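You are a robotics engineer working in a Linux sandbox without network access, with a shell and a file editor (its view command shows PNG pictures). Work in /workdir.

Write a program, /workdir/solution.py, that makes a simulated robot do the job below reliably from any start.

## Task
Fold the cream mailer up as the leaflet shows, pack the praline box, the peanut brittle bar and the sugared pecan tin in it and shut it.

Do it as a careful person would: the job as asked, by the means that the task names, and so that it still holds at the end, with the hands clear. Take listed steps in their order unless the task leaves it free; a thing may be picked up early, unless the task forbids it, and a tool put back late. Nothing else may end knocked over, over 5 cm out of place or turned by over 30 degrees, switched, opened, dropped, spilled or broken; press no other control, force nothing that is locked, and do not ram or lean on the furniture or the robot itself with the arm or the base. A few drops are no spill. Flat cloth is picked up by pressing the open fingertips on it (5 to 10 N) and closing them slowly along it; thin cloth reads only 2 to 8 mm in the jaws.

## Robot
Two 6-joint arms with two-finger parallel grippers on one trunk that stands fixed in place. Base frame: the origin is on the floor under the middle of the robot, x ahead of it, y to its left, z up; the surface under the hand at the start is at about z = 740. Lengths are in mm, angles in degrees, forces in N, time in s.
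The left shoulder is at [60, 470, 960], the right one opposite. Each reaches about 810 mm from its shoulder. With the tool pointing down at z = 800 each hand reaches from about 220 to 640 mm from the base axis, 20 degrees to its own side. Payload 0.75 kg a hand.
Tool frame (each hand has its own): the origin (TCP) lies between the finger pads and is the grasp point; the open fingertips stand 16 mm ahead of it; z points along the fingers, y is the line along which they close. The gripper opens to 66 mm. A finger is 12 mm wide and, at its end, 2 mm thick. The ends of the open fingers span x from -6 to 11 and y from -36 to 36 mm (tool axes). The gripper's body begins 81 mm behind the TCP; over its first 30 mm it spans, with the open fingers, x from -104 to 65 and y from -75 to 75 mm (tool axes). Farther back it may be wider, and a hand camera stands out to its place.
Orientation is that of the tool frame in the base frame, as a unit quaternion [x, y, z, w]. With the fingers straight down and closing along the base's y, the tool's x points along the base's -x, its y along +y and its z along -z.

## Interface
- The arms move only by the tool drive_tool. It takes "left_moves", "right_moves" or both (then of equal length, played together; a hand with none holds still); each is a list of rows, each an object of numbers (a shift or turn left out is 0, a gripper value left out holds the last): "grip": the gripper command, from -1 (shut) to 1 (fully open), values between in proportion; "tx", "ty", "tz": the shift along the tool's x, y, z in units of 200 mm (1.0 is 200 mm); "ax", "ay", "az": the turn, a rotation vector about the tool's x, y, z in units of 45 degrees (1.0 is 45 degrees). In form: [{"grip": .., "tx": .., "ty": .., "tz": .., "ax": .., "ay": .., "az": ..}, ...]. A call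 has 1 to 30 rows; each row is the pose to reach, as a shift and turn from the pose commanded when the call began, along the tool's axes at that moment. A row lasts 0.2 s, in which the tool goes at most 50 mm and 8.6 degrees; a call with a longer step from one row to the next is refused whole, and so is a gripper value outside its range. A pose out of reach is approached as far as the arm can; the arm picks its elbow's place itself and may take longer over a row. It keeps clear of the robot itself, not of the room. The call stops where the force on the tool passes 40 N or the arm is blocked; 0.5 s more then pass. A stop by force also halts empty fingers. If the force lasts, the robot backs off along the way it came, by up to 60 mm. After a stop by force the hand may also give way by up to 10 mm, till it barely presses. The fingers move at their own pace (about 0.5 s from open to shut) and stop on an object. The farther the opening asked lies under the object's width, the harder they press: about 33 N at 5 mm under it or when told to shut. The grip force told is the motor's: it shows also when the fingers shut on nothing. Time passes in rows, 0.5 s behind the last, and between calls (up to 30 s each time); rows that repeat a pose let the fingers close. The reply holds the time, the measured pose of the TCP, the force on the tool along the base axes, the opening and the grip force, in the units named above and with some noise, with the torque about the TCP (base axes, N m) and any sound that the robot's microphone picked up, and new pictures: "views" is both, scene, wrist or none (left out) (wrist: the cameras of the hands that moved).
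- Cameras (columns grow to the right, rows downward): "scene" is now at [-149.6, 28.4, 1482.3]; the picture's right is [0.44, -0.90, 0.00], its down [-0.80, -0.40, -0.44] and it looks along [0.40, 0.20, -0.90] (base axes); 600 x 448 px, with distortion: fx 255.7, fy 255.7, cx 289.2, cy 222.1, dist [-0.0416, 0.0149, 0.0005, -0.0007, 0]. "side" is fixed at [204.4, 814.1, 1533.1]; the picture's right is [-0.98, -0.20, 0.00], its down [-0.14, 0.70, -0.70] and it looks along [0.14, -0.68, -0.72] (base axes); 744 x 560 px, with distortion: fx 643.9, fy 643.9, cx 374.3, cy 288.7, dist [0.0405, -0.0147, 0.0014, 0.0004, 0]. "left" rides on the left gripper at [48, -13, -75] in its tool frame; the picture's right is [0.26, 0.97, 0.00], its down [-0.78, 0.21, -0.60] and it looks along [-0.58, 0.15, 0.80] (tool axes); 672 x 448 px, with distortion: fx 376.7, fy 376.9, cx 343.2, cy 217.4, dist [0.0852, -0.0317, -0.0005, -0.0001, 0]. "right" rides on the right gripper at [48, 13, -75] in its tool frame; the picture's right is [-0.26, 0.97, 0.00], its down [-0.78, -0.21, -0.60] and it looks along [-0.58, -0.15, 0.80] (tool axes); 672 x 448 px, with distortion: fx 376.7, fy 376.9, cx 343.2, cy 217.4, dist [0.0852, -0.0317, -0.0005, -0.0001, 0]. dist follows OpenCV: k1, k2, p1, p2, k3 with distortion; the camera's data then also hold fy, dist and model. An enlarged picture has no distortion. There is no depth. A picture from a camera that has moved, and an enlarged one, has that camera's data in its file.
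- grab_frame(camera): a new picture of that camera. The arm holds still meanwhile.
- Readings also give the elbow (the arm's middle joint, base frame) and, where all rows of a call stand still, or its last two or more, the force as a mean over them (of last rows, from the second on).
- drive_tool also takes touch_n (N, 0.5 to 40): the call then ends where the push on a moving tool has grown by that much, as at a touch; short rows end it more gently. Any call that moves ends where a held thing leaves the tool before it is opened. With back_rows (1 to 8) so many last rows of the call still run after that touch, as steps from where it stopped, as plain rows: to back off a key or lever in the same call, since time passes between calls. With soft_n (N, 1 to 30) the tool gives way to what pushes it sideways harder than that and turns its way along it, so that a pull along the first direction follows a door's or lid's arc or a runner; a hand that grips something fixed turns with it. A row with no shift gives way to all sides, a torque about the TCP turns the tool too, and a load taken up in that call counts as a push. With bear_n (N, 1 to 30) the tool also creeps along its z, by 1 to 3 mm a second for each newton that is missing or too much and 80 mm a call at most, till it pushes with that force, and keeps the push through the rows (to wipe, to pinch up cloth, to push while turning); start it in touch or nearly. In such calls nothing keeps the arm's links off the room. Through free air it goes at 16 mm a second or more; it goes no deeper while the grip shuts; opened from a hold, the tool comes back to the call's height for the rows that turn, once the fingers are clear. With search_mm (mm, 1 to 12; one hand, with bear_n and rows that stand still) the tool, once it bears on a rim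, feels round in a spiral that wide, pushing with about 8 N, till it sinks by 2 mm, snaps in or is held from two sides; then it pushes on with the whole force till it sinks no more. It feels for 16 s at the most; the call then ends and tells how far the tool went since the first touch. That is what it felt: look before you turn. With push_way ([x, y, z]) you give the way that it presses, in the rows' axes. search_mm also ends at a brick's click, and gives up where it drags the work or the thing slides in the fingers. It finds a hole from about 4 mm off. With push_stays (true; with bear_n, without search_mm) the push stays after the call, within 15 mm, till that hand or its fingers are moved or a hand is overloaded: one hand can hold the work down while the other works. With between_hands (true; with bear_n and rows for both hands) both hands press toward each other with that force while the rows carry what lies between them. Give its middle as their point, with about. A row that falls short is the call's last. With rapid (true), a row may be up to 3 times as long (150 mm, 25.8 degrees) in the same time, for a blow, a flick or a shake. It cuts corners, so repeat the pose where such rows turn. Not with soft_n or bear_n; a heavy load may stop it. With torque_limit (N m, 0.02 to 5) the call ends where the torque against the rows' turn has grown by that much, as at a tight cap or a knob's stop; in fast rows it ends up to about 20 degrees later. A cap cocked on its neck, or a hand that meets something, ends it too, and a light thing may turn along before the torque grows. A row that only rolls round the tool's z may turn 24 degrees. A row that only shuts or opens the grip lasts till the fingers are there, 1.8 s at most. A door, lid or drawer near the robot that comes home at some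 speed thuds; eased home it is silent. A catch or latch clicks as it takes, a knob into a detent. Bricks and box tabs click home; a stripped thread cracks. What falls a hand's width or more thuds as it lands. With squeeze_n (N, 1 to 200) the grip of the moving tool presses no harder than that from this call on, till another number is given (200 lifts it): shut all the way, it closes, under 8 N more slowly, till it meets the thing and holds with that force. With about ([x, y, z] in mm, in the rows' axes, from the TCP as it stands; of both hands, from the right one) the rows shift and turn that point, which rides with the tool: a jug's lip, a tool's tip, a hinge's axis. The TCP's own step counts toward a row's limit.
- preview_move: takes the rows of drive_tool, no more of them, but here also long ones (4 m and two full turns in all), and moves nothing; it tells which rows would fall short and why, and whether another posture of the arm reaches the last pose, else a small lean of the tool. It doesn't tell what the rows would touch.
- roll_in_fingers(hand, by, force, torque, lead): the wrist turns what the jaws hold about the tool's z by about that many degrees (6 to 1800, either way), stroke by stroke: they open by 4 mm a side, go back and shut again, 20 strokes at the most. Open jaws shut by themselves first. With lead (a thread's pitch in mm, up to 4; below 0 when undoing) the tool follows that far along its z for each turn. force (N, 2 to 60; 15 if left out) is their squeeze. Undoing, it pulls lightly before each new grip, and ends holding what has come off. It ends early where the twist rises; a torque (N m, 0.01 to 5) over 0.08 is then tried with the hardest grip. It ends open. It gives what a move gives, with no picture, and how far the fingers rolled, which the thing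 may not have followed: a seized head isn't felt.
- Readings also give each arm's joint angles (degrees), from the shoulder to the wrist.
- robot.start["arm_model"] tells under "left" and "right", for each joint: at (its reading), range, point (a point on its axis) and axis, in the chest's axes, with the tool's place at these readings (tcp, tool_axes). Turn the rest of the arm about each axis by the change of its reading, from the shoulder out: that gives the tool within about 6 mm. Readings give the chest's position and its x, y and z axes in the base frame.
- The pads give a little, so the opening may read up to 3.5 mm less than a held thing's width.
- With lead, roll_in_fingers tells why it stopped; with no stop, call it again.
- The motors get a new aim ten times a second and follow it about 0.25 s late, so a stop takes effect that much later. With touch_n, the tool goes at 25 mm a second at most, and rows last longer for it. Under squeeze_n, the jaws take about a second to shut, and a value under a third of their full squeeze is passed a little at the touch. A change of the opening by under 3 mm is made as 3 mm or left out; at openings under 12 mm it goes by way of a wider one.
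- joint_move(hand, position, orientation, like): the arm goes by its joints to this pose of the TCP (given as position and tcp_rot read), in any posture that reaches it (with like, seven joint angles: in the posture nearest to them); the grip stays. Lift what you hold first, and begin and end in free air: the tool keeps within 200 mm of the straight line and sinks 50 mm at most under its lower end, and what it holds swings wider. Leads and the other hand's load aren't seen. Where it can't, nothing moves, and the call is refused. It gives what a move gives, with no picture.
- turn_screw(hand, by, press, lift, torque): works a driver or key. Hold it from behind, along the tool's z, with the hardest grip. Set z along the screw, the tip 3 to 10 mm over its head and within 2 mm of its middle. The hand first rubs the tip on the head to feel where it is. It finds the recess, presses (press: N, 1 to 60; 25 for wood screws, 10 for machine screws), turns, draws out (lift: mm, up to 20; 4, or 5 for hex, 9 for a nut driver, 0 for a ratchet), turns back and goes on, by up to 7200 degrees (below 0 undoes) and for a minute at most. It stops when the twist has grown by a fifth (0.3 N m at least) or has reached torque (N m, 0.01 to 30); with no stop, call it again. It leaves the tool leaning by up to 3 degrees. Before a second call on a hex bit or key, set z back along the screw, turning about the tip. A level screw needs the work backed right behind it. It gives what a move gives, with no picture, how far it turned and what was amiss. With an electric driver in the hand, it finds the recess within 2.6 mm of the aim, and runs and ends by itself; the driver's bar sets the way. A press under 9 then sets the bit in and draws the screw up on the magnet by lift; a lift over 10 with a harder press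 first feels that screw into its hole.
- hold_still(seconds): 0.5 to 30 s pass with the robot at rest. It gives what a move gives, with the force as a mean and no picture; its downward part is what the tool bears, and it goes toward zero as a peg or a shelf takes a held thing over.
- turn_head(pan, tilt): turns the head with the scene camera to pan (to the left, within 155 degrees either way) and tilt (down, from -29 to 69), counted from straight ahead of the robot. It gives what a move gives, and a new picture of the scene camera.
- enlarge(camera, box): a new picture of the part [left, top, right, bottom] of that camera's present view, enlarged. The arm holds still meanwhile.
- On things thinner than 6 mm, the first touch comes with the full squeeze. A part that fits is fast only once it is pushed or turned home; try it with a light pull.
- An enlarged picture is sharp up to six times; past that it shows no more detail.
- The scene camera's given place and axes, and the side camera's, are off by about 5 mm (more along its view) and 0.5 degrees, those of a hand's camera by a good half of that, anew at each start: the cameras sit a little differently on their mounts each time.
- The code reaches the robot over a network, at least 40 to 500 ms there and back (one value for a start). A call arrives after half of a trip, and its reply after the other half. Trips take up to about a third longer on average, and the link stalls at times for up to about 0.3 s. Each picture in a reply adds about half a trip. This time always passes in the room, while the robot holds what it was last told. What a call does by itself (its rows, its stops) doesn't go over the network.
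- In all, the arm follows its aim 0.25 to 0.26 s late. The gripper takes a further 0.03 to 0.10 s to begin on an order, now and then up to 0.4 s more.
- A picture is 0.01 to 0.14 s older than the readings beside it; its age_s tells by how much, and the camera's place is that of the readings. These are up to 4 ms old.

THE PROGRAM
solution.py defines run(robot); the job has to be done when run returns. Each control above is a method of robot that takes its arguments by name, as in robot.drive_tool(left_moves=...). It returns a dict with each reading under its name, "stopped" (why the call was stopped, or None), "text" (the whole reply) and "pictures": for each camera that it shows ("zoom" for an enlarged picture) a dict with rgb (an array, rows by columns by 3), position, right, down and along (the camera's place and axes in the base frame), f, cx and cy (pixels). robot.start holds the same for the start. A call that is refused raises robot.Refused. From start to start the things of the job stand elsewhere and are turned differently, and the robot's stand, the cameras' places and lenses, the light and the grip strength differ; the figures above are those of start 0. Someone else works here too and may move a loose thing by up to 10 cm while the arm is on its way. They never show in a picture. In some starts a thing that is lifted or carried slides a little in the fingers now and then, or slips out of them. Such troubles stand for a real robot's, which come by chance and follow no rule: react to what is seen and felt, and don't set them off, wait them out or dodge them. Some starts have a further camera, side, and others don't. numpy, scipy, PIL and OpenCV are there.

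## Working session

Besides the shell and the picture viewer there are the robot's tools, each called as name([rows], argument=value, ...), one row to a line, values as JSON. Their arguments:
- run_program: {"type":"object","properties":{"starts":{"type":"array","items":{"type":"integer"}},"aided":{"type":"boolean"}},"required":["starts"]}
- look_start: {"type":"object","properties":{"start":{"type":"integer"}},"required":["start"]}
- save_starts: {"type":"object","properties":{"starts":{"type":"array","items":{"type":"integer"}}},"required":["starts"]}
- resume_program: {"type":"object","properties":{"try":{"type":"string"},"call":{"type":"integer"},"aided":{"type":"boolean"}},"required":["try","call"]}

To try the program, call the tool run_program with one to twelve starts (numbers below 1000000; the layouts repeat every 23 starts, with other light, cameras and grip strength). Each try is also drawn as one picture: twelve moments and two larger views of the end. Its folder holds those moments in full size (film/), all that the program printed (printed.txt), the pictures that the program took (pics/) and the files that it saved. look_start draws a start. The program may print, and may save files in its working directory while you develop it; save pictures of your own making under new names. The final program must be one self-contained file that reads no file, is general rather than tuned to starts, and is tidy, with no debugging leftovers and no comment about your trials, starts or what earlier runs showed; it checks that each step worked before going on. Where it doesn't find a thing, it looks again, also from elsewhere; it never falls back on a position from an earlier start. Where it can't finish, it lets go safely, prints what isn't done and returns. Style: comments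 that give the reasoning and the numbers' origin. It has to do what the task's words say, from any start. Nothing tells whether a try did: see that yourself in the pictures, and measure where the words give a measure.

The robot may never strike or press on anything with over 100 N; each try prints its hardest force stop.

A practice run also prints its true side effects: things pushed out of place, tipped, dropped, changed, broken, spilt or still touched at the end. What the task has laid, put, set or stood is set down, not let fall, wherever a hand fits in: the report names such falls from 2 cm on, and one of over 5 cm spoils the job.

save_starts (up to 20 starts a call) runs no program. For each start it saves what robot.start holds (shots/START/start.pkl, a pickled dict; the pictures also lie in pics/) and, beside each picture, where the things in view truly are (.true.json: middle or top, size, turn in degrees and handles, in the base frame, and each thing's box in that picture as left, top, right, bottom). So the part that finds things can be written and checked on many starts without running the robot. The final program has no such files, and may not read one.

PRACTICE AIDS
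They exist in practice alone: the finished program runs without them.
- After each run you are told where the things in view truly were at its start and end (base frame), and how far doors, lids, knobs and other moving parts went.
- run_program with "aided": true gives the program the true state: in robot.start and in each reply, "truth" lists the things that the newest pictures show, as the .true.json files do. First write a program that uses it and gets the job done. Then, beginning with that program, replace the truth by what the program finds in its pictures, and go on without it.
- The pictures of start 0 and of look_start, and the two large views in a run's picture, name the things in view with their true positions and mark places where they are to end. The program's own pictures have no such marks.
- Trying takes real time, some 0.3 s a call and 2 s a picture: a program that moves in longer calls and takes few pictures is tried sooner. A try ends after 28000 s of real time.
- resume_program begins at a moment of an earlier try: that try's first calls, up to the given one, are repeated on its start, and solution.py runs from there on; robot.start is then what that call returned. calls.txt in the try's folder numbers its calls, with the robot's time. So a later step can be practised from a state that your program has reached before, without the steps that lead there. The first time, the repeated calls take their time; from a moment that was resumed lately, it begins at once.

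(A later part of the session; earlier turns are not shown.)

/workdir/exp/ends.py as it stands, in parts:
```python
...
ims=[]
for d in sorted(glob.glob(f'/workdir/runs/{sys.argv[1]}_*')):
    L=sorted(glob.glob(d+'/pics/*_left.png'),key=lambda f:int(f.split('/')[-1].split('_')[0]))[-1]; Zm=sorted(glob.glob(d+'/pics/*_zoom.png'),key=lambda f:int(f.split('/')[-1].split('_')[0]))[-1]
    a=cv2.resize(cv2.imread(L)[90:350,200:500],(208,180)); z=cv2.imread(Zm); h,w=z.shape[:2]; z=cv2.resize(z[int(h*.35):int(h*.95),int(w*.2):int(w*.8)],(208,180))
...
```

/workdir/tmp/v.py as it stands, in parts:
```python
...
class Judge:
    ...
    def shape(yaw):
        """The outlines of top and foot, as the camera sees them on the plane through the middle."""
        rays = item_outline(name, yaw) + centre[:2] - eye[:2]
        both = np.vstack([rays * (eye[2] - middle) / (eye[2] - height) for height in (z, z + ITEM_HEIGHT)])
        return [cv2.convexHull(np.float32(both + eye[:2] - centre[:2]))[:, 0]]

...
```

View /workdir/tmp/a.png

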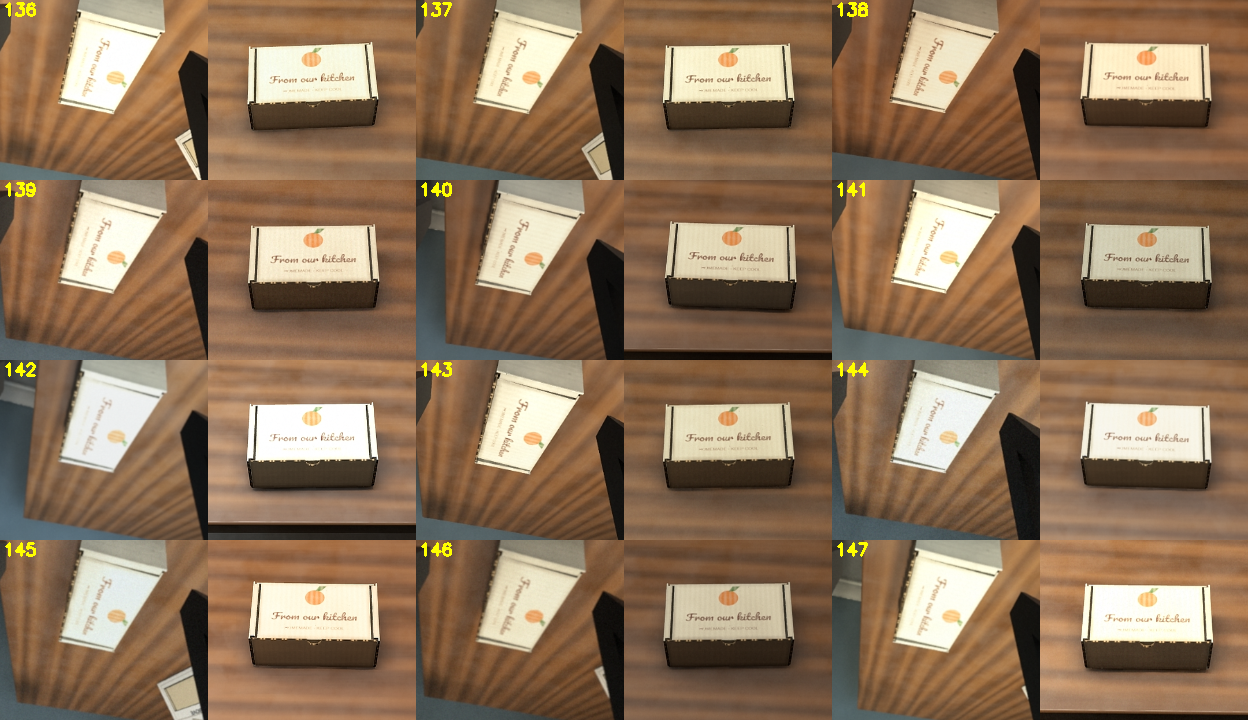

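```bash
cd /workdir && grep -n "enlarge" runs/083_start144/calls.txt | tail -32 | cut -c1-140; ls runs/083_start144/pics | grep zoom.png | tail -32 | tr '\n' ' '
```

```text
506:506 947.4 s enlarge
519:519 969.7 s enlarge
520:520 970.7 s enlarge
530:530 983.6 s enlarge
539:539 1001.4 s enlarge
543:543 1010.0 s enlarge
544:544 1011.3 s enlarge
560:560 1036.7 s enlarge
575:575 1059.2 s enlarge
588:588 1080.2 s enlarge
589:589 1081.4 s enlarge
590:590 1082.6 s enlarge
610:610 1110.5 s enlarge
611:611 1112.0 s enlarge
612:612 1113.2 s enlarge
627:627 1134.2 s enlarge
640:640 1154.6 s enlarge
641:641 1155.9 s enlarge
642:642 1156.9 s enlarge
657:657 1177.7 s enlarge
670:670 1197.6 s enlarge
671:671 1198.6 s enlarge
679:679 1209.6 s enlarge
693:693 1241.9 s enlarge
706:706 1265.0 s enlarge
718:718 1296.5 s enlarge
722:722 1305.1 s enlarge
730:730 1317.1 s enlarge
743:743 1340.6 s enlarge
755:755 1372.2 s enlarge
767:767 1400.1 s enlarge
801:801 1460.9 s enlarge
560_zoom.png 574_zoom.png 575_zoom.png 585_zoom.png 594_zoom.png 598_zoom.png 599_zoom.png 616_zoom.png 631_zoom.png 645_zoom.png 646_zoom.png 647_zoom.png 667_zoom.png 668_zoom.png 669_zoom.png 685_zoom.png 698_zoom.png 699_zoom.png 700_zoom.png 715_zoom.png 729_zoom.png 730_zoom.png 738_zoom.png 752_zoom.png 766_zoom.png 778_zoom.png 782_zoom.png 790_zoom.png 804_zoom.png 816_zoom.png 829_zoom.png 863_zoom.png 
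```

View /workdir/runs/083_start144/film.png

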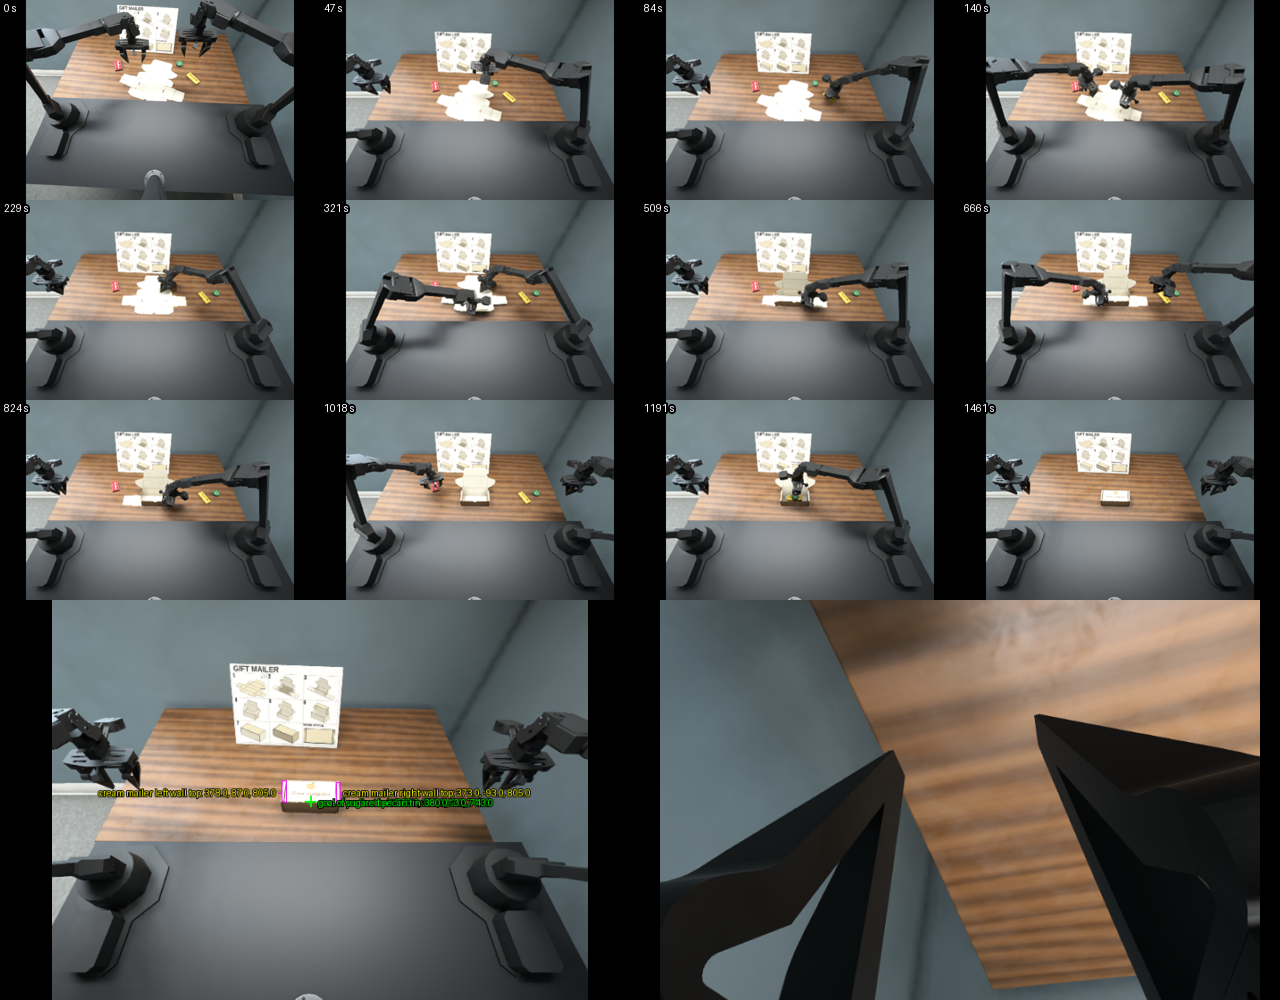

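```bash
cd /workdir && cat > exp/packed.py <<'E'
import sys,glob,cv2,numpy as np
ims=[]
k=int(sys.argv[2]) if len(sys.argv)>2 else -4
for d in sorted(glob.glob(f'/workdir/runs/{sys.argv[1]}_*')):
    Zm=sorted(glob.glob(d+'/pics/*_zoom.png'),key=lambda f:int(f.split('/')[-1].split('_')[0]))[k]
    z=cv2.imread(Zm); h,w=z.shape[:2]; o=cv2.resize(z[int(h*.15):int(h*.95),int(w*.15):int(w*.85)],(300,280))
    cv2.putText(o,d.split('start')[1],(3,15),0,.55,(0,255,255),2); ims.append(o)
while len(ims)%4: ims.append(0*ims[0])
cv2.imwrite('/workdir/tmp/a.png',np.vstack([np.hstack(ims[i:i+4]) for i in range(0,len(ims),4)]))
E
python exp/packed.py 083 -4
```

```text
(no output)
```

View /workdir/tmp/a.png

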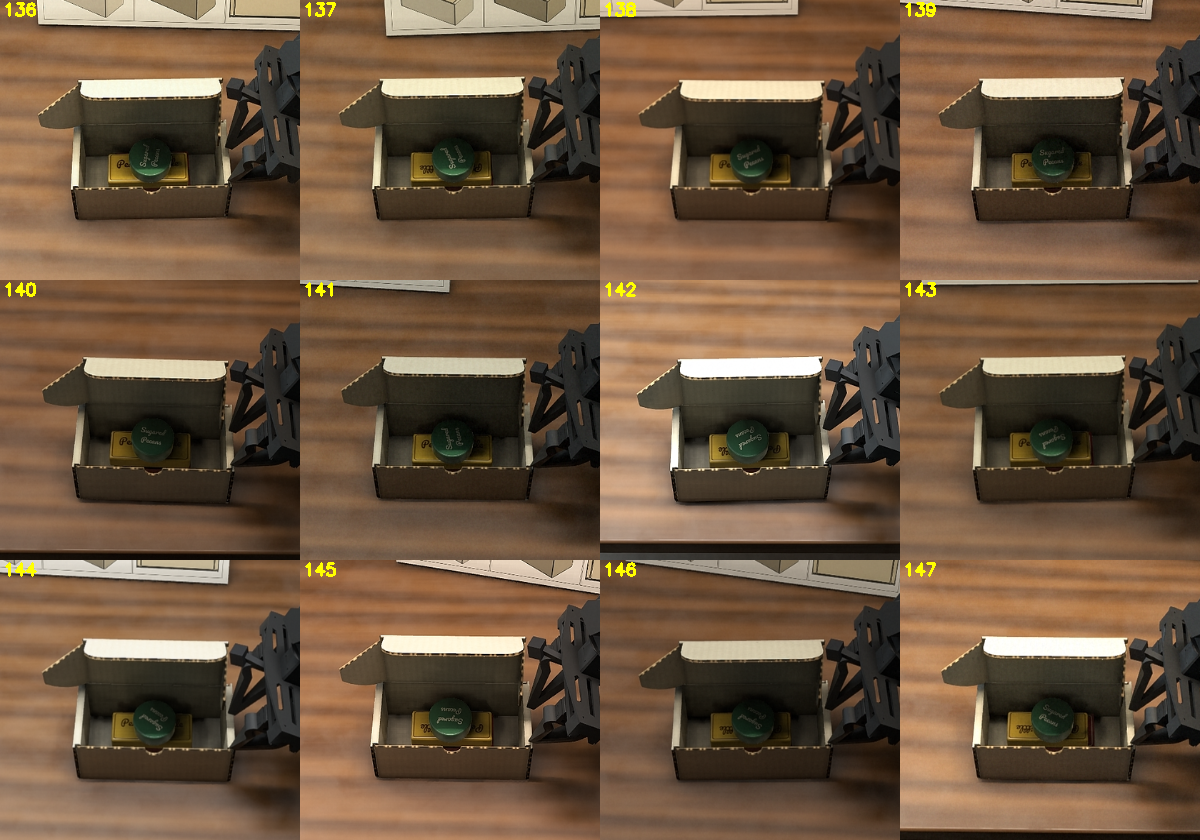

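run_program(starts=[148,149,150,151,152,153,154,155,156,157,158,159])

```text
start 148: the program ran to its end; ended at 1288 s after 793 calls; force stops 0; side effects: none; picture: runs/084_start148/film.png
truly, at the start (base frame, mm): cream mailer middle [348.0, 99.0, 741.0], turned -91.0 degrees; praline box middle [539.0, 322.0, 748.0], turned 32.0 degrees; cream mailer inside top [352.0, 99.0, 743.0], turned -91.0 degrees; peanut brittle bar middle [482.0, -112.0, 748.0], turned -41.0 degrees; sugared pecan tin middle [449.0, -289.0, 748.0], turned -160.0 degrees; cream mailer right inner wall middle [345.0, -95.0, 741.0], turned to -0.0 degrees (shut 90.0, open 0.0); cream mailer right wall top middle [345.0, -61.0, 741.0], turned to -0.0 degrees (shut 90.0, open 0.0); cream mailer right outer wall middle [346.0, -26.0, 741.0], turned to -0.0 degrees (shut 90.0, open 0.0); cream mailer right front ear middle [273.0, -9.0, 741.0], turned to -0.0 degrees (shut 90.0, open 0.0); cream mailer right back ear middle [420.0, -12.0, 741.0], turned to 0.0 degrees (shut 90.0, open 0.0); cream mailer right lid wing middle [495.0, -9.0, 741.0], turned to 0.0 degrees (shut 90.0, open 0.0); cream mailer front wall middle [273.0, 100.0, 741.0], turned to 0.0 degrees (shut 90.0, open 0.0); cream mailer left front ear middle [277.0, 209.0, 741.0], turned to -0.0 degrees (shut 90.0, open 0.0); cream mailer back wall middle [424.0, 97.0, 741.0], turned to -0.0 degrees (shut 90.0, open 0.0); cream mailer left outer wall middle [351.0, 224.0, 741.0], turned to -0.0 degrees (shut 90.0, open 0.0); cream mailer left wall top middle [351.0, 258.0, 741.0], turned to -0.0 degrees (shut 90.0, open 0.0)
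truly, at the end (base frame, mm): cream mailer middle [375.0, 0.0, 741.0], turned -89.0 degrees; praline box middle [385.0, 0.0, 751.0], turned -89.0 degrees; cream mailer inside top [379.0, 0.0, 743.0], turned -89.0 degrees; peanut brittle bar middle [380.0, 3.0, 767.0], turned 91.0 degrees; sugared pecan tin middle [380.0, 1.0, 783.0], turned -96.0 degrees; cream mailer left wall top middle [373.0, 91.0, 805.0], turned to 87.7 degrees (shut 90.0, open 0.0); cream mailer right wall top middle [376.0, -90.0, 805.0], turned to 89.5 degrees (shut 90.0, open 0.0); cream mailer left front ear middle [348.0, 90.0, 772.0], turned to 89.3 degrees (shut 90.0, open 0.0); cream mailer left outer wall middle [373.0, 94.0, 773.0], turned to 89.6 degrees (shut 90.0, open 0.0); cream mailer right front ear middle [351.0, -90.0, 772.0], turned to 89.3 degrees (shut 90.0, open 0.0); cream mailer right outer wall middle [376.0, -93.0, 773.0], turned to 89.6 degrees (shut 90.0, open 0.0)
truly, parts that move: cream mailer right inner wall turns from 90 (shut) to 0 (open) degrees: -0 at the start, -0 to 106.1 on the way, 89.9 at the end; cream mailer right wall top turns from 90 (shut) to 0 (open) degrees: -0 at the start, -0 to 94.9 on the way, 89.5 at the end; cream mailer right outer wall turns from 90 (shut) to 0 (open) degrees: -0 at the start, -0 to 90.4 on the way, 89.6 at the end; cream mailer right front ear turns from 90 (shut) to 0 (open) degrees: -0 at the start, -5.4 to 148.8 on the way, 89.3 at the end; cream mailer right back ear turns from 90 (shut) to 0 (open) degrees: 0 at the start, -1.1 to 137.8 on the way, 89.3 at the end; cream mailer right lid wing turns from 90 (shut) to 0 (open) degrees: 0 at the start, 0 to 161.1 on the way, 95.2 at the end; cream mailer front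 wall turns from 90 (shut) to 0 (open) degrees: 0 at the start, 0 to 137.5 on the way, 89.3 at the end; cream mailer left front ear turns from 90 (shut) to 0 (open) degrees: -0 at the start, -5.4 to 138.7 on the way, 89.3 at the end
The mailer is folded, packed and shut.

start 149: the program ran to its end; ended at 1040 s after 657 calls; force stops 0; side effects: none; picture: runs/084_start149/film.png
truly, at the start (base frame, mm): cream mailer middle [367.0, -64.0, 741.0], turned -98.0 degrees; praline box middle [527.0, 266.0, 748.0], turned -148.0 degrees; cream mailer inside top [371.0, -64.0, 743.0], turned -98.0 degrees; peanut brittle bar middle [430.0, -359.0, 748.0], turned 113.0 degrees; sugared pecan tin middle [616.0, -286.0, 748.0], turned -58.0 degrees; cream mailer right wall top middle [346.0, -222.0, 741.0], turned to -0.0 degrees (shut 90.0, open 0.0); cream mailer right inner wall middle [341.0, -256.0, 741.0], turned to -0.0 degrees (shut 90.0, open 0.0); cream mailer right outer wall middle [350.0, -188.0, 741.0], turned to -0.0 degrees (shut 90.0, open 0.0); cream mailer left wall top middle [388.0, 95.0, 741.0], turned to -0.0 degrees (shut 90.0, open 0.0); cream mailer left outer wall middle [383.0, 60.0, 741.0], turned to -0.0 degrees (shut 90.0, open 0.0); cream mailer left inner wall middle [392.0, 128.0, 741.0], turned to -0.0 degrees (shut 90.0, open 0.0); cream mailer left front ear middle [308.0, 54.0, 741.0], turned to -0.0 degrees (shut 90.0, open 0.0); cream mailer right back ear middle [426.0, -181.0, 741.0], turned to 0.0 degrees (shut 90.0, open 0.0); cream mailer right front ear middle [279.0, -162.0, 741.0], turned to -0.0 degrees (shut 90.0, open 0.0); cream mailer left back ear middle [454.0, 35.0, 741.0], turned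 to 0.0 degrees (shut 90.0, open 0.0); cream mailer right lid wing middle [500.0, -187.0, 741.0], turned to 0.0 degrees (shut 90.0, open 0.0)
truly, at the end (base frame, mm): cream mailer middle [379.0, -12.0, 741.0], turned -91.0 degrees; praline box middle [391.0, -14.0, 751.0], turned 88.0 degrees; cream mailer inside top [383.0, -12.0, 743.0], turned -91.0 degrees; peanut brittle bar middle [386.0, -11.0, 767.0], turned -91.0 degrees; sugared pecan tin middle [387.0, -9.0, 783.0], turned 12.0 degrees; cream mailer right wall top middle [377.0, -102.0, 805.0], turned to 89.3 degrees (shut 90.0, open 0.0); cream mailer right front ear middle [352.0, -101.0, 772.0], turned to 89.3 degrees (shut 90.0, open 0.0); cream mailer left wall top middle [381.0, 79.0, 805.0], turned to 88.4 degrees (shut 90.0, open 0.0); cream mailer right outer wall middle [377.0, -105.0, 773.0], turned to 89.6 degrees (shut 90.0, open 0.0); cream mailer right inner wall middle [377.0, -98.0, 774.0], turned to 90.0 degrees (shut 90.0, open 0.0); cream mailer left front ear middle [355.0, 79.0, 772.0], turned to 89.3 degrees (shut 90.0, open 0.0)
truly, parts that move: cream mailer right wall top turns from 90 (shut) to 0 (open) degrees: -0 at the start, -0 to 91.9 on the way, 89.3 at the end; cream mailer right inner wall turns from 90 (shut) to 0 (open) degrees: -0 at the start, -0 to 110 on the way, 90 at the end; cream mailer right outer wall turns from 90 (shut) to 0 (open) degrees: -0 at the start, -0 to 90.4 on the way, 89.6 at the end; cream mailer left wall top turns from 90 (shut) to 0 (open) degrees: -0 at the start, -0 to 93.4 on the way, 88.4 at the end; cream mailer left outer wall turns from 90 (shut) to 0 (open) degrees: -0 at the start, -0 to 90.4 on the way, 89.6 at the end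; cream mailer left inner wall turns from 90 (shut) to 0 (open) degrees: -0 at the start, -0 to 109.7 on the way, 90.9 at the end; cream mailer left front ear turns from 90 (shut) to 0 (open) degrees: -0 at the start, -12 to 141.7 on the way, 89.3 at the end; cream mailer right back ear turns from 90 (shut) to 0 (open) degrees: 0 at the start, -1.2 to 135.3 on the way, 89.3 at the end
The mailer is folded, packed and shut.

start 150: the program ran to its end; ended at 1128 s after 685 calls; force stops 0; side effects: none; picture: runs/084_start150/film.png
truly, at the start (base frame, mm): cream mailer middle [362.0, -49.0, 741.0], turned -104.0 degrees; praline box middle [536.0, 154.0, 748.0], turned -32.0 degrees; cream mailer inside top [365.0, -50.0, 743.0], turned -104.0 degrees; peanut brittle bar middle [440.0, -444.0, 748.0], turned -101.0 degrees; sugared pecan tin middle [513.0, -302.0, 748.0], turned 0.0 degrees; cream mailer right inner wall middle [316.0, -237.0, 741.0], turned to -0.0 degrees (shut 90.0, open 0.0); cream mailer right wall top middle [324.0, -204.0, 741.0], turned to -0.0 degrees (shut 90.0, open 0.0); cream mailer right back ear middle [408.0, -172.0, 741.0], turned to 0.0 degrees (shut 90.0, open 0.0); cream mailer right outer wall middle [332.0, -171.0, 741.0], turned to -0.0 degrees (shut 90.0, open 0.0); cream mailer right lid wing middle [481.0, -186.0, 741.0], turned to 0.0 degrees (shut 90.0, open 0.0); cream mailer left front ear middle [316.0, 74.0, 741.0], turned to -0.0 degrees (shut 90.0, open 0.0); cream mailer front wall middle [289.0, -31.0, 741.0], turned to 0.0 degrees (shut 90.0, open 0.0); cream mailer left outer wall middle [391.0, 72.0, 741.0], turned to -0.0 degrees (shut 90.0, open 0.0); cream mailer left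 wall top middle [399.0, 106.0, 741.0], turned to -0.0 degrees (shut 90.0, open 0.0); cream mailer right front ear middle [264.0, -137.0, 741.0], turned to -0.0 degrees (shut 90.0, open 0.0); cream mailer left inner wall middle [407.0, 139.0, 741.0], turned to -0.0 degrees (shut 90.0, open 0.0)
truly, at the end (base frame, mm): cream mailer middle [378.0, 2.0, 741.0], turned -91.0 degrees; praline box middle [391.0, 3.0, 751.0], turned -90.0 degrees; cream mailer inside top [382.0, 2.0, 743.0], turned -91.0 degrees; peanut brittle bar middle [383.0, 5.0, 767.0], turned -90.0 degrees; sugared pecan tin middle [385.0, 4.0, 783.0], turned 70.0 degrees; cream mailer right wall top middle [377.0, -88.0, 805.0], turned to 89.4 degrees (shut 90.0, open 0.0); cream mailer left wall top middle [379.0, 93.0, 805.0], turned to 88.3 degrees (shut 90.0, open 0.0); cream mailer right outer wall middle [377.0, -91.0, 773.0], turned to 89.6 degrees (shut 90.0, open 0.0); cream mailer left front ear middle [354.0, 93.0, 772.0], turned to 89.3 degrees (shut 90.0, open 0.0); cream mailer left outer wall middle [379.0, 96.0, 773.0], turned to 89.6 degrees (shut 90.0, open 0.0)
truly, parts that move: cream mailer right inner wall turns from 90 (shut) to 0 (open) degrees: -0 at the start, -0 to 110.7 on the way, 90 at the end; cream mailer right wall top turns from 90 (shut) to 0 (open) degrees: -0 at the start, -0 to 92.8 on the way, 89.4 at the end; cream mailer right back ear turns from 90 (shut) to 0 (open) degrees: 0 at the start, -1.2 to 137.1 on the way, 89.3 at the end; cream mailer right outer wall turns from 90 (shut) to 0 (open) degrees: -0 at the start, -0 to 90.4 on the way, 89.6 at the end; cream mailer right lid wing turns from 90 (shut) to 0 (open) degrees: 0 at the start,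 -0.3 to 160.3 on the way, 94.6 at the end; cream mailer left front ear turns from 90 (shut) to 0 (open) degrees: -0 at the start, -11.6 to 141.8 on the way, 89.3 at the end; cream mailer front wall turns from 90 (shut) to 0 (open) degrees: 0 at the start, 0 to 140.5 on the way, 89.3 at the end; cream mailer left outer wall turns from 90 (shut) to 0 (open) degrees: -0 at the start, -0 to 90.5 on the way, 89.6 at the end
The mailer is folded, packed and shut.

start 151: the program ran to its end; ended at 1112 s after 747 calls; force stops 0; side effects: none; picture: runs/084_start151/film.png
truly, at the start (base frame, mm): cream mailer middle [370.0, 71.0, 741.0], turned -88.0 degrees; praline box middle [413.0, 461.0, 748.0], turned 78.0 degrees; cream mailer inside top [374.0, 71.0, 743.0], turned -88.0 degrees; peanut brittle bar middle [644.0, -88.0, 748.0], turned -5.0 degrees; sugared pecan tin middle [520.0, -260.0, 748.0], turned -15.0 degrees; cream mailer right inner wall middle [378.0, -122.0, 741.0], turned to -0.0 degrees (shut 90.0, open 0.0); cream mailer right wall top middle [377.0, -89.0, 741.0], turned to -0.0 degrees (shut 90.0, open 0.0); cream mailer right outer wall middle [375.0, -54.0, 741.0], turned to -0.0 degrees (shut 90.0, open 0.0); cream mailer right back ear middle [448.0, -35.0, 741.0], turned to 0.0 degrees (shut 90.0, open 0.0); cream mailer right front ear middle [301.0, -41.0, 741.0], turned to -0.0 degrees (shut 90.0, open 0.0); cream mailer right lid wing middle [523.0, -27.0, 741.0], turned to 0.0 degrees (shut 90.0, open 0.0); cream mailer back wall middle [446.0, 74.0, 741.0], turned to -0.0 degrees (shut 90.0, open 0.0); cream mailer left front ear middle [292.0, 177.0, 741.0], turned to -0.0 degrees (shut 90.0, open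 0.0); cream mailer front wall middle [295.0, 68.0, 741.0], turned to -0.0 degrees (shut 90.0, open 0.0); cream mailer left outer wall middle [365.0, 196.0, 741.0], turned to -0.0 degrees (shut 90.0, open 0.0); cream mailer left wall top middle [363.0, 231.0, 741.0], turned to -0.0 degrees (shut 90.0, open 0.0)
truly, at the end (base frame, mm): cream mailer middle [367.0, 1.0, 741.0], turned -89.0 degrees; praline box middle [378.0, 1.0, 751.0], turned -88.0 degrees; peanut brittle bar middle [371.0, 4.0, 767.0], turned 91.0 degrees; sugared pecan tin middle [374.0, 3.0, 783.0], turned 51.0 degrees; cream mailer left wall top middle [365.0, 92.0, 805.0], turned to 87.9 degrees (shut 90.0, open 0.0); cream mailer right wall top middle [369.0, -89.0, 805.0], turned to 89.3 degrees (shut 90.0, open 0.0); cream mailer left front ear middle [340.0, 91.0, 772.0], turned to 89.3 degrees (shut 90.0, open 0.0); cream mailer left outer wall middle [365.0, 95.0, 773.0], turned to 89.6 degrees (shut 90.0, open 0.0); cream mailer right front ear middle [344.0, -89.0, 772.0], turned to 89.3 degrees (shut 90.0, open 0.0)
truly, parts that move: cream mailer right inner wall turns from 90 (shut) to 0 (open) degrees: -0 at the start, -0.4 to 109.6 on the way, 90 at the end; cream mailer right wall top turns from 90 (shut) to 0 (open) degrees: -0 at the start, -0.8 to 90.6 on the way, 89.3 at the end; cream mailer right outer wall turns from 90 (shut) to 0 (open) degrees: -0 at the start, -0 to 90.4 on the way, 89.6 at the end; cream mailer right back ear turns from 90 (shut) to 0 (open) degrees: 0 at the start, -1.1 to 135.1 on the way, 89.3 at the end; cream mailer right front ear turns from 90 (shut) to 0 (open) degrees: -0 at the start, -16.2 to 142.5 on the way, 89.3 at the end; cream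 mailer right lid wing turns from 90 (shut) to 0 (open) degrees: 0 at the start, -0.3 to 160.7 on the way, 91.5 at the end; cream mailer back wall turns from 90 (shut) to 0 (open) degrees: -0 at the start, -0 to 140.5 on the way, 91 at the end; cream mailer left front ear turns from 90 (shut) to 0 (open) degrees: -0 at the start, -16.2 to 141.6 on the way, 89.3 at the end
The mailer is folded, packed and shut.

start 152: the program ran to its end; ended at 1033 s after 701 calls; force stops 0; side effects: none; picture: runs/084_start152/film.png
truly, at the start (base frame, mm): cream mailer middle [335.0, -12.0, 741.0], turned -97.0 degrees; praline box middle [636.0, 209.0, 748.0], turned 131.0 degrees; cream mailer inside top [339.0, -12.0, 743.0], turned -97.0 degrees; peanut brittle bar middle [440.0, -290.0, 748.0], turned -29.0 degrees; sugared pecan tin middle [400.0, -395.0, 748.0], turned 89.0 degrees; cream mailer front wall middle [261.0, -2.0, 741.0], turned to 0.0 degrees (shut 90.0, open 0.0); cream mailer right inner wall middle [310.0, -204.0, 741.0], turned to -0.0 degrees (shut 90.0, open 0.0); cream mailer left front ear middle [276.0, 106.0, 741.0], turned to -0.0 degrees (shut 90.0, open 0.0); cream mailer right wall top middle [315.0, -170.0, 741.0], turned to -0.0 degrees (shut 90.0, open 0.0); cream mailer left outer wall middle [352.0, 112.0, 741.0], turned to -0.0 degrees (shut 90.0, open 0.0); cream mailer right outer wall middle [319.0, -136.0, 741.0], turned to -0.0 degrees (shut 90.0, open 0.0); cream mailer right back ear middle [395.0, -129.0, 741.0], turned to 0.0 degrees (shut 90.0, open 0.0); cream mailer left wall top middle [356.0, 147.0, 741.0], turned to -0.0 degrees (shut 90.0, open 0.0); cream mailer back wall middle [411.0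, -21.0, 741.0], turned to -0.0 degrees (shut 90.0, open 0.0); cream mailer right front ear middle [248.0, -110.0, 741.0], turned to -0.0 degrees (shut 90.0, open 0.0); cream mailer left back ear middle [423.0, 87.0, 741.0], turned to 0.0 degrees (shut 90.0, open 0.0)
truly, at the end (base frame, mm): cream mailer middle [368.0, 3.0, 741.0], turned -89.0 degrees; praline box middle [378.0, 6.0, 751.0], turned 90.0 degrees; cream mailer inside top [372.0, 3.0, 743.0], turned -89.0 degrees; peanut brittle bar middle [375.0, 7.0, 767.0], turned 90.0 degrees; sugared pecan tin middle [373.0, 5.0, 783.0], turned 167.0 degrees; cream mailer right wall top middle [369.0, -87.0, 805.0], turned to 89.3 degrees (shut 90.0, open 0.0); cream mailer left wall top middle [368.0, 94.0, 805.0], turned to 88.3 degrees (shut 90.0, open 0.0); cream mailer right front ear middle [344.0, -87.0, 772.0], turned to 89.3 degrees (shut 90.0, open 0.0); cream mailer left front ear middle [342.0, 93.0, 772.0], turned to 89.3 degrees (shut 90.0, open 0.0); cream mailer right outer wall middle [369.0, -90.0, 773.0], turned to 89.6 degrees (shut 90.0, open 0.0); cream mailer left outer wall middle [368.0, 97.0, 773.0], turned to 89.6 degrees (shut 90.0, open 0.0)
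truly, parts that move: cream mailer front wall turns from 90 (shut) to 0 (open) degrees: 0 at the start, 0 to 142.3 on the way, 89.3 at the end; cream mailer right inner wall turns from 90 (shut) to 0 (open) degrees: -0 at the start, -0 to 110.2 on the way, 90 at the end; cream mailer left front ear turns from 90 (shut) to 0 (open) degrees: -0 at the start, -16.6 to 145 on the way, 89.3 at the end; cream mailer right wall top turns from 90 (shut) to 0 (open) degrees: -0 at the start, -0 to 91.2 on the way, 89.3 at the end; cream mailer left outer wall turns from 90 (shut) to 0 (open) degrees: -0 at the start, -0 to 90.5 on the way, 89.6 at the end; cream mailer right outer wall turns from 90 (shut) to 0 (open) degrees: -0 at the start, -0 to 90.4 on the way, 89.6 at the end; cream mailer right back ear turns from 90 (shut) to 0 (open) degrees: 0 at the start, -1.2 to 135.3 on the way, 89.3 at the end; cream mailer left wall top turns from 90 (shut) to 0 (open) degrees: -0 at the start, -0 to 91.2 on the way, 88.3 at the end
The mailer is folded, packed and shut.

start 153: the program ran to its end; ended at 1118 s after 782 calls; force stops 0; side effects: none; picture: runs/084_start153/film.png
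truly, at the start (base frame, mm): cream mailer middle [421.0, -22.0, 742.0], turned 31.0 degrees; praline box middle [407.0, 278.0, 748.0], turned 45.0 degrees; cream mailer inside top [418.0, -18.0, 743.0], turned 31.0 degrees; peanut brittle bar middle [431.0, -278.0, 748.0], turned 109.0 degrees; sugared pecan tin middle [423.0, -422.0, 748.0], turned -123.0 degrees; cream mailer back wall middle [381.0, 43.0, 741.0], turned to 0.0 degrees (shut 90.0, open 0.0); cream mailer lid middle [343.0, 106.0, 742.0], turned to 0.0 degrees (shut 90.0, open 0.0); cream mailer left back ear middle [289.0, -15.0, 741.0], turned to 0.0 degrees (shut 90.0, open 0.0); cream mailer left lid wing middle [254.0, 51.0, 742.0], turned to 0.0 degrees (shut 90.0, open 0.0); cream mailer tuck flap middle [306.0, 166.0, 742.0], turned to -0.0 degrees (shut 90.0, open 0.0); cream mailer right lid wing middle [433.0, 160.0, 742.0], turned to 0.0 degrees (shut 90.0, open 0.0); cream mailer right back ear middle [475.0, 98.0, 741.0], turned to -0.0 degrees (shut 90.0, open 0.0); cream mailer left front ear middle [366.0, -141.0, 742.0], turned to -0.0 degrees (shut 90.0, open 0.0); cream mailer left outer wall middle [314.0, -86.0, 742.0], turned to 0.0 degrees (shut 90.0, open 0.0); cream mailer left wall top middle [284.0, -105.0, 742.0], turned to 0.0 degrees (shut 90.0, open 0.0); cream mailer right outer wall middle [527.0, 43.0, 742.0], turned to -0.0 degrees (shut 90.0, open 0.0)
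truly, at the end (base frame, mm): cream mailer middle [369.0, 1.0, 741.0], turned -91.0 degrees; praline box middle [381.0, 1.0, 751.0], turned -91.0 degrees; cream mailer inside top [373.0, 1.0, 743.0], turned -91.0 degrees; peanut brittle bar middle [376.0, 2.0, 767.0], turned -90.0 degrees; sugared pecan tin middle [376.0, 2.0, 783.0], turned -43.0 degrees; cream mailer left wall top middle [370.0, 92.0, 805.0], turned to 88.2 degrees (shut 90.0, open 0.0); cream mailer left front ear middle [344.0, 92.0, 772.0], turned to 89.3 degrees (shut 90.0, open 0.0); cream mailer left outer wall middle [370.0, 95.0, 773.0], turned to 89.6 degrees (shut 90.0, open 0.0); cream mailer right wall top middle [368.0, -89.0, 805.0], turned to 89.3 degrees (shut 90.0, open 0.0); cream mailer left inner wall middle [370.0, 88.0, 774.0], turned to 91.2 degrees (shut 90.0, open 0.0)
truly, parts that move: cream mailer back wall turns from 90 (shut) to 0 (open) degrees: 0 at the start, 0 to 140.6 on the way, 91 at the end; cream mailer lid turns from 90 (shut) to 0 (open) degrees: 0 at the start, -1.6 to 91.5 on the way, 91.5 at the end; cream mailer left back ear turns from 90 (shut) to 0 (open) degrees: 0 at the start, -9 to 137.3 on the way, 89.3 at the end; cream mailer left lid wing turns from 90 (shut) to 0 (open) degrees: 0 at the start, -0.4 to 160.6 on the way, 94.5 at the end; cream mailer tuck flap turns from 90 (shut) to 0 (open) degrees: -0 at the start, -0.2 to 114.7 on the way, 88.1 at the end; cream mailer right lid wing turns from 90 (shut) to 0 (open) degrees: 0 at the start, -0.5 to 163.9 on the way, 95.5 at the end; cream mailer right back ear turns from 90 (shut) to 0 (open) degrees: -0 at the start, -1.2 to 136.6 on the way, 89.3 at the end; cream mailer left front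 ear turns from 90 (shut) to 0 (open) degrees: -0 at the start, -7.7 to 139 on the way, 89.3 at the end
The mailer is folded, packed and shut.

start 154: the program ran to its end; ended at 1231 s after 803 calls; force stops 0; side effects: none; picture: runs/084_start154/film.png
truly, at the start (base frame, mm): cream mailer middle [350.0, 92.0, 741.0], turned -168.0 degrees; praline box middle [578.0, 393.0, 748.0], turned 176.0 degrees; cream mailer inside top [351.0, 88.0, 743.0], turned -168.0 degrees; peanut brittle bar middle [430.0, -236.0, 748.0], turned 171.0 degrees; sugared pecan tin middle [266.0, -235.0, 748.0], turned -44.0 degrees; cream mailer front wall middle [334.0, 166.0, 741.0], turned to -0.0 degrees (shut 90.0, open 0.0); cream mailer left front ear middle [441.0, 187.0, 741.0], turned to -0.0 degrees (shut 90.0, open 0.0); cream mailer right front ear middle [228.0, 142.0, 741.0], turned to -0.0 degrees (shut 90.0, open 0.0); cream mailer left outer wall middle [472.0, 118.0, 741.0], turned to -0.0 degrees (shut 90.0, open 0.0); cream mailer left wall top middle [506.0, 125.0, 741.0], turned to -0.0 degrees (shut 90.0, open 0.0); cream mailer right lid wing middle [278.0, -75.0, 741.0], turned to 0.0 degrees (shut 90.0, open 0.0); cream mailer right outer wall middle [228.0, 66.0, 741.0], turned to -0.0 degrees (shut 90.0, open 0.0); cream mailer right back ear middle [259.0, -3.0, 741.0], turned to 0.0 degrees (shut 90.0, open 0.0); cream mailer back wall middle [365.0, 18.0, 741.0], turned to -0.0 degrees (shut 90.0, open 0.0); cream mailer left inner wall middle [539.0, 132.0, 741.0], turned to -0.0 degrees (shut 90.0, open 0.0); cream mailer lid middle [381.0, -54.0, 741.0], turned to -0.0 degrees (shut 90.0, open 0.0)
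truly, at the end (base frame, mm): cream mailer middle [374.0, 5.0, 741.0], turned -89.0 degrees; praline box middle [384.0, 6.0, 751.0], turned 92.0 degrees; cream mailer inside top [378.0, 5.0, 743.0], turned -89.0 degrees; peanut brittle bar middle [380.0, 6.0, 767.0], turned -88.0 degrees; cream mailer left wall top middle [372.0, 95.0, 805.0], turned to 88.4 degrees (shut 90.0, open 0.0); cream mailer left front ear middle [346.0, 94.0, 772.0], turned to 89.3 degrees (shut 90.0, open 0.0); cream mailer right wall top middle [376.0, -86.0, 805.0], turned to 89.3 degrees (shut 90.0, open 0.0); cream mailer left outer wall middle [372.0, 98.0, 773.0], turned to 89.6 degrees (shut 90.0, open 0.0)
truly, parts that move: cream mailer front wall turns from 90 (shut) to 0 (open) degrees: -0 at the start, -0 to 137.7 on the way, 89.3 at the end; cream mailer left front ear turns from 90 (shut) to 0 (open) degrees: -0 at the start, -5.8 to 146.9 on the way, 89.3 at the end; cream mailer right front ear turns from 90 (shut) to 0 (open) degrees: -0 at the start, -5.8 to 140.8 on the way, 89.3 at the end; cream mailer left outer wall turns from 90 (shut) to 0 (open) degrees: -0 at the start, -0 to 90.4 on the way, 89.6 at the end; cream mailer left wall top turns from 90 (shut) to 0 (open) degrees: -0 at the start, -0 to 92.7 on the way, 88.4 at the end; cream mailer right lid wing turns from 90 (shut) to 0 (open) degrees: 0 at the start, -1.1 to 160.5 on the way, 94.6 at the end; cream mailer right outer wall turns from 90 (shut) to 0 (open) degrees: -0 at the start, -0 to 90.4 on the way, 89.6 at the end; cream mailer right back ear turns from 90 (shut) to 0 (open) degrees: 0 at the start, -1.2 to 135.1 on the way, 89.3 at the end
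Trying to pack the peanut brittle bar: the arm was stopped in row 12 (right hand): the held thing left the tool; the commanded pose is now the measured one
The mailer is folded, packed and shut.

start 155: the program ran to its end; ended at 1110 s after 710 calls; force stops 0; side effects: none; picture: runs/084_start155/film.png
truly, at the start (base frame, mm): cream mailer middle [331.0, -211.0, 741.0], turned -110.0 degrees; praline box middle [546.0, 229.0, 748.0], turned -71.0 degrees; cream mailer inside top [335.0, -213.0, 743.0], turned -110.0 degrees; peanut brittle bar middle [353.0, -421.0, 748.0], turned 97.0 degrees; sugared pecan tin middle [518.0, -454.0, 748.0], turned 78.0 degrees; cream mailer left front ear middle [299.0, -84.0, 741.0], turned to -0.0 degrees (shut 90.0, open 0.0); cream mailer left inner wall middle [398.0, -29.0, 741.0], turned to -0.0 degrees (shut 90.0, open 0.0); cream mailer left wall top middle [386.0, -61.0, 741.0], turned to -0.0 degrees (shut 90.0, open 0.0); cream mailer left outer wall middle [374.0, -94.0, 741.0], turned to -0.0 degrees (shut 90.0, open 0.0); cream mailer right outer wall middle [288.0, -329.0, 741.0], turned to -0.0 degrees (shut 90.0, open 0.0); cream mailer right wall top middle [276.0, -361.0, 741.0], turned to -0.0 degrees (shut 90.0, open 0.0); cream mailer right inner wall middle [264.0, -393.0, 741.0], turned to -0.0 degrees (shut 90.0, open 0.0); cream mailer right back ear middle [363.0, -339.0, 741.0], turned to 0.0 degrees (shut 90.0, open 0.0); cream mailer right front ear middle [224.0, -288.0, 741.0], turned to -0.0 degrees (shut 90.0, open 0.0); cream mailer front wall middle [261.0, -185.0, 741.0], turned to 0.0 degrees (shut 90.0, open 0.0); cream mailer left back ear middle [438.0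, -134.0, 741.0], turned to 0.0 degrees (shut 90.0, open 0.0)
truly, at the end (base frame, mm): cream mailer middle [367.0, 0.0, 741.0], turned -90.0 degrees; praline box middle [378.0, 0.0, 751.0], turned -90.0 degrees; cream mailer inside top [371.0, 0.0, 743.0], turned -90.0 degrees; peanut brittle bar middle [371.0, 1.0, 767.0], turned -90.0 degrees; sugared pecan tin middle [371.0, 4.0, 783.0], turned 166.0 degrees; cream mailer right wall top middle [367.0, -90.0, 805.0], turned to 89.3 degrees (shut 90.0, open 0.0); cream mailer left wall top middle [366.0, 90.0, 805.0], turned to 88.3 degrees (shut 90.0, open 0.0); cream mailer right front ear middle [341.0, -90.0, 772.0], turned to 89.3 degrees (shut 90.0, open 0.0); cream mailer right outer wall middle [367.0, -93.0, 773.0], turned to 89.6 degrees (shut 90.0, open 0.0); cream mailer left front ear middle [341.0, 90.0, 772.0], turned to 89.3 degrees (shut 90.0, open 0.0); cream mailer left outer wall middle [366.0, 94.0, 773.0], turned to 89.6 degrees (shut 90.0, open 0.0)
truly, parts that move: cream mailer left front ear turns from 90 (shut) to 0 (open) degrees: -0 at the start, -6.9 to 141.5 on the way, 89.3 at the end; cream mailer left inner wall turns from 90 (shut) to 0 (open) degrees: -0 at the start, -0 to 109.6 on the way, 91 at the end; cream mailer left wall top turns from 90 (shut) to 0 (open) degrees: -0 at the start, -0 to 92.9 on the way, 88.3 at the end; cream mailer left outer wall turns from 90 (shut) to 0 (open) degrees: -0 at the start, -0 to 90.5 on the way, 89.6 at the end; cream mailer right outer wall turns from 90 (shut) to 0 (open) degrees: -0 at the start, -0 to 90.4 on the way, 89.6 at the end; cream mailer right wall top turns from 90 (shut) to 0 (open) degrees: -0 at the start,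 -0 to 91.8 on the way, 89.3 at the end; cream mailer right inner wall turns from 90 (shut) to 0 (open) degrees: -0 at the start, -0 to 111 on the way, 90.1 at the end; cream mailer right back ear turns from 90 (shut) to 0 (open) degrees: 0 at the start, -1.2 to 136 on the way, 89.3 at the end
The mailer is folded, packed and shut.

start 156: the program ran to its end; ended at 1329 s after 793 calls; force stops 0; side effects: none; picture: runs/084_start156/film.png
truly, at the start (base frame, mm): cream mailer middle [455.0, -163.0, 741.0], turned 139.0 degrees; praline box middle [414.0, 184.0, 748.0], turned 24.0 degrees; cream mailer inside top [452.0, -166.0, 743.0], turned 139.0 degrees; peanut brittle bar middle [451.0, -441.0, 748.0], turned -73.0 degrees; sugared pecan tin middle [286.0, -382.0, 748.0], turned 117.0 degrees; cream mailer right inner wall middle [308.0, -37.0, 741.0], turned to -0.0 degrees (shut 90.0, open 0.0); cream mailer right wall top middle [334.0, -59.0, 741.0], turned to -0.0 degrees (shut 90.0, open 0.0); cream mailer right outer wall middle [360.0, -81.0, 741.0], turned to -0.0 degrees (shut 90.0, open 0.0); cream mailer right back ear middle [324.0, -148.0, 741.0], turned to 0.0 degrees (shut 90.0, open 0.0); cream mailer right front ear middle [420.0, -36.0, 741.0], turned to -0.0 degrees (shut 90.0, open 0.0); cream mailer left lid wing middle [438.0, -344.0, 741.0], turned to 0.0 degrees (shut 90.0, open 0.0); cream mailer tuck flap middle [312.0, -330.0, 741.0], turned to -0.0 degrees (shut 90.0, open 0.0); cream mailer right lid wing middle [279.0, -207.0, 741.0], turned to 0.0 degrees (shut 90.0, open 0.0); cream mailer lid middle [357.0, -276.0, 741.0], turned to -0.0 degrees (shut 90.0, open 0.0); cream mailer left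 back ear middle [489.0, -290.0, 741.0], turned to 0.0 degrees (shut 90.0, open 0.0); cream mailer back wall middle [406.0, -220.0, 741.0], turned to -0.0 degrees (shut 90.0, open 0.0)
truly, at the end (base frame, mm): cream mailer middle [372.0, 2.0, 741.0], turned -89.0 degrees; praline box middle [383.0, 2.0, 751.0], turned -89.0 degrees; cream mailer inside top [376.0, 2.0, 743.0], turned -89.0 degrees; peanut brittle bar middle [377.0, 4.0, 767.0], turned 90.0 degrees; sugared pecan tin middle [379.0, 5.0, 783.0], turned -174.0 degrees; cream mailer right wall top middle [373.0, -88.0, 805.0], turned to 89.5 degrees (shut 90.0, open 0.0); cream mailer left wall top middle [371.0, 92.0, 805.0], turned to 88.5 degrees (shut 90.0, open 0.0); cream mailer right front ear middle [348.0, -89.0, 772.0], turned to 89.3 degrees (shut 90.0, open 0.0); cream mailer right outer wall middle [373.0, -92.0, 773.0], turned to 89.6 degrees (shut 90.0, open 0.0); cream mailer left front ear middle [346.0, 92.0, 772.0], turned to 89.3 degrees (shut 90.0, open 0.0); cream mailer left outer wall middle [371.0, 95.0, 773.0], turned to 89.6 degrees (shut 90.0, open 0.0)
truly, parts that move: cream mailer right inner wall turns from 90 (shut) to 0 (open) degrees: -0 at the start, -0 to 111.8 on the way, 89.8 at the end; cream mailer right wall top turns from 90 (shut) to 0 (open) degrees: -0 at the start, -0 to 95.1 on the way, 89.5 at the end; cream mailer right outer wall turns from 90 (shut) to 0 (open) degrees: -0 at the start, -0 to 90.4 on the way, 89.6 at the end; cream mailer right back ear turns from 90 (shut) to 0 (open) degrees: 0 at the start, -1.1 to 135.5 on the way, 89.3 at the end; cream mailer right front ear turns from 90 (shut) to 0 (open) degrees: -0 at the start, -10.4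 to 137.4 on the way, 89.3 at the end; cream mailer left lid wing turns from 90 (shut) to 0 (open) degrees: 0 at the start, 0 to 160 on the way, 94.7 at the end; cream mailer tuck flap turns from 90 (shut) to 0 (open) degrees: -0 at the start, -0.3 to 117.6 on the way, 88.1 at the end; cream mailer right lid wing turns from 90 (shut) to 0 (open) degrees: 0 at the start, -0.7 to 160.6 on the way, 94.9 at the end
The mailer is folded, packed and shut.

start 157: the program ran to its end; ended at 1177 s after 748 calls; force stops 0; side effects: none; picture: runs/084_start157/film.png
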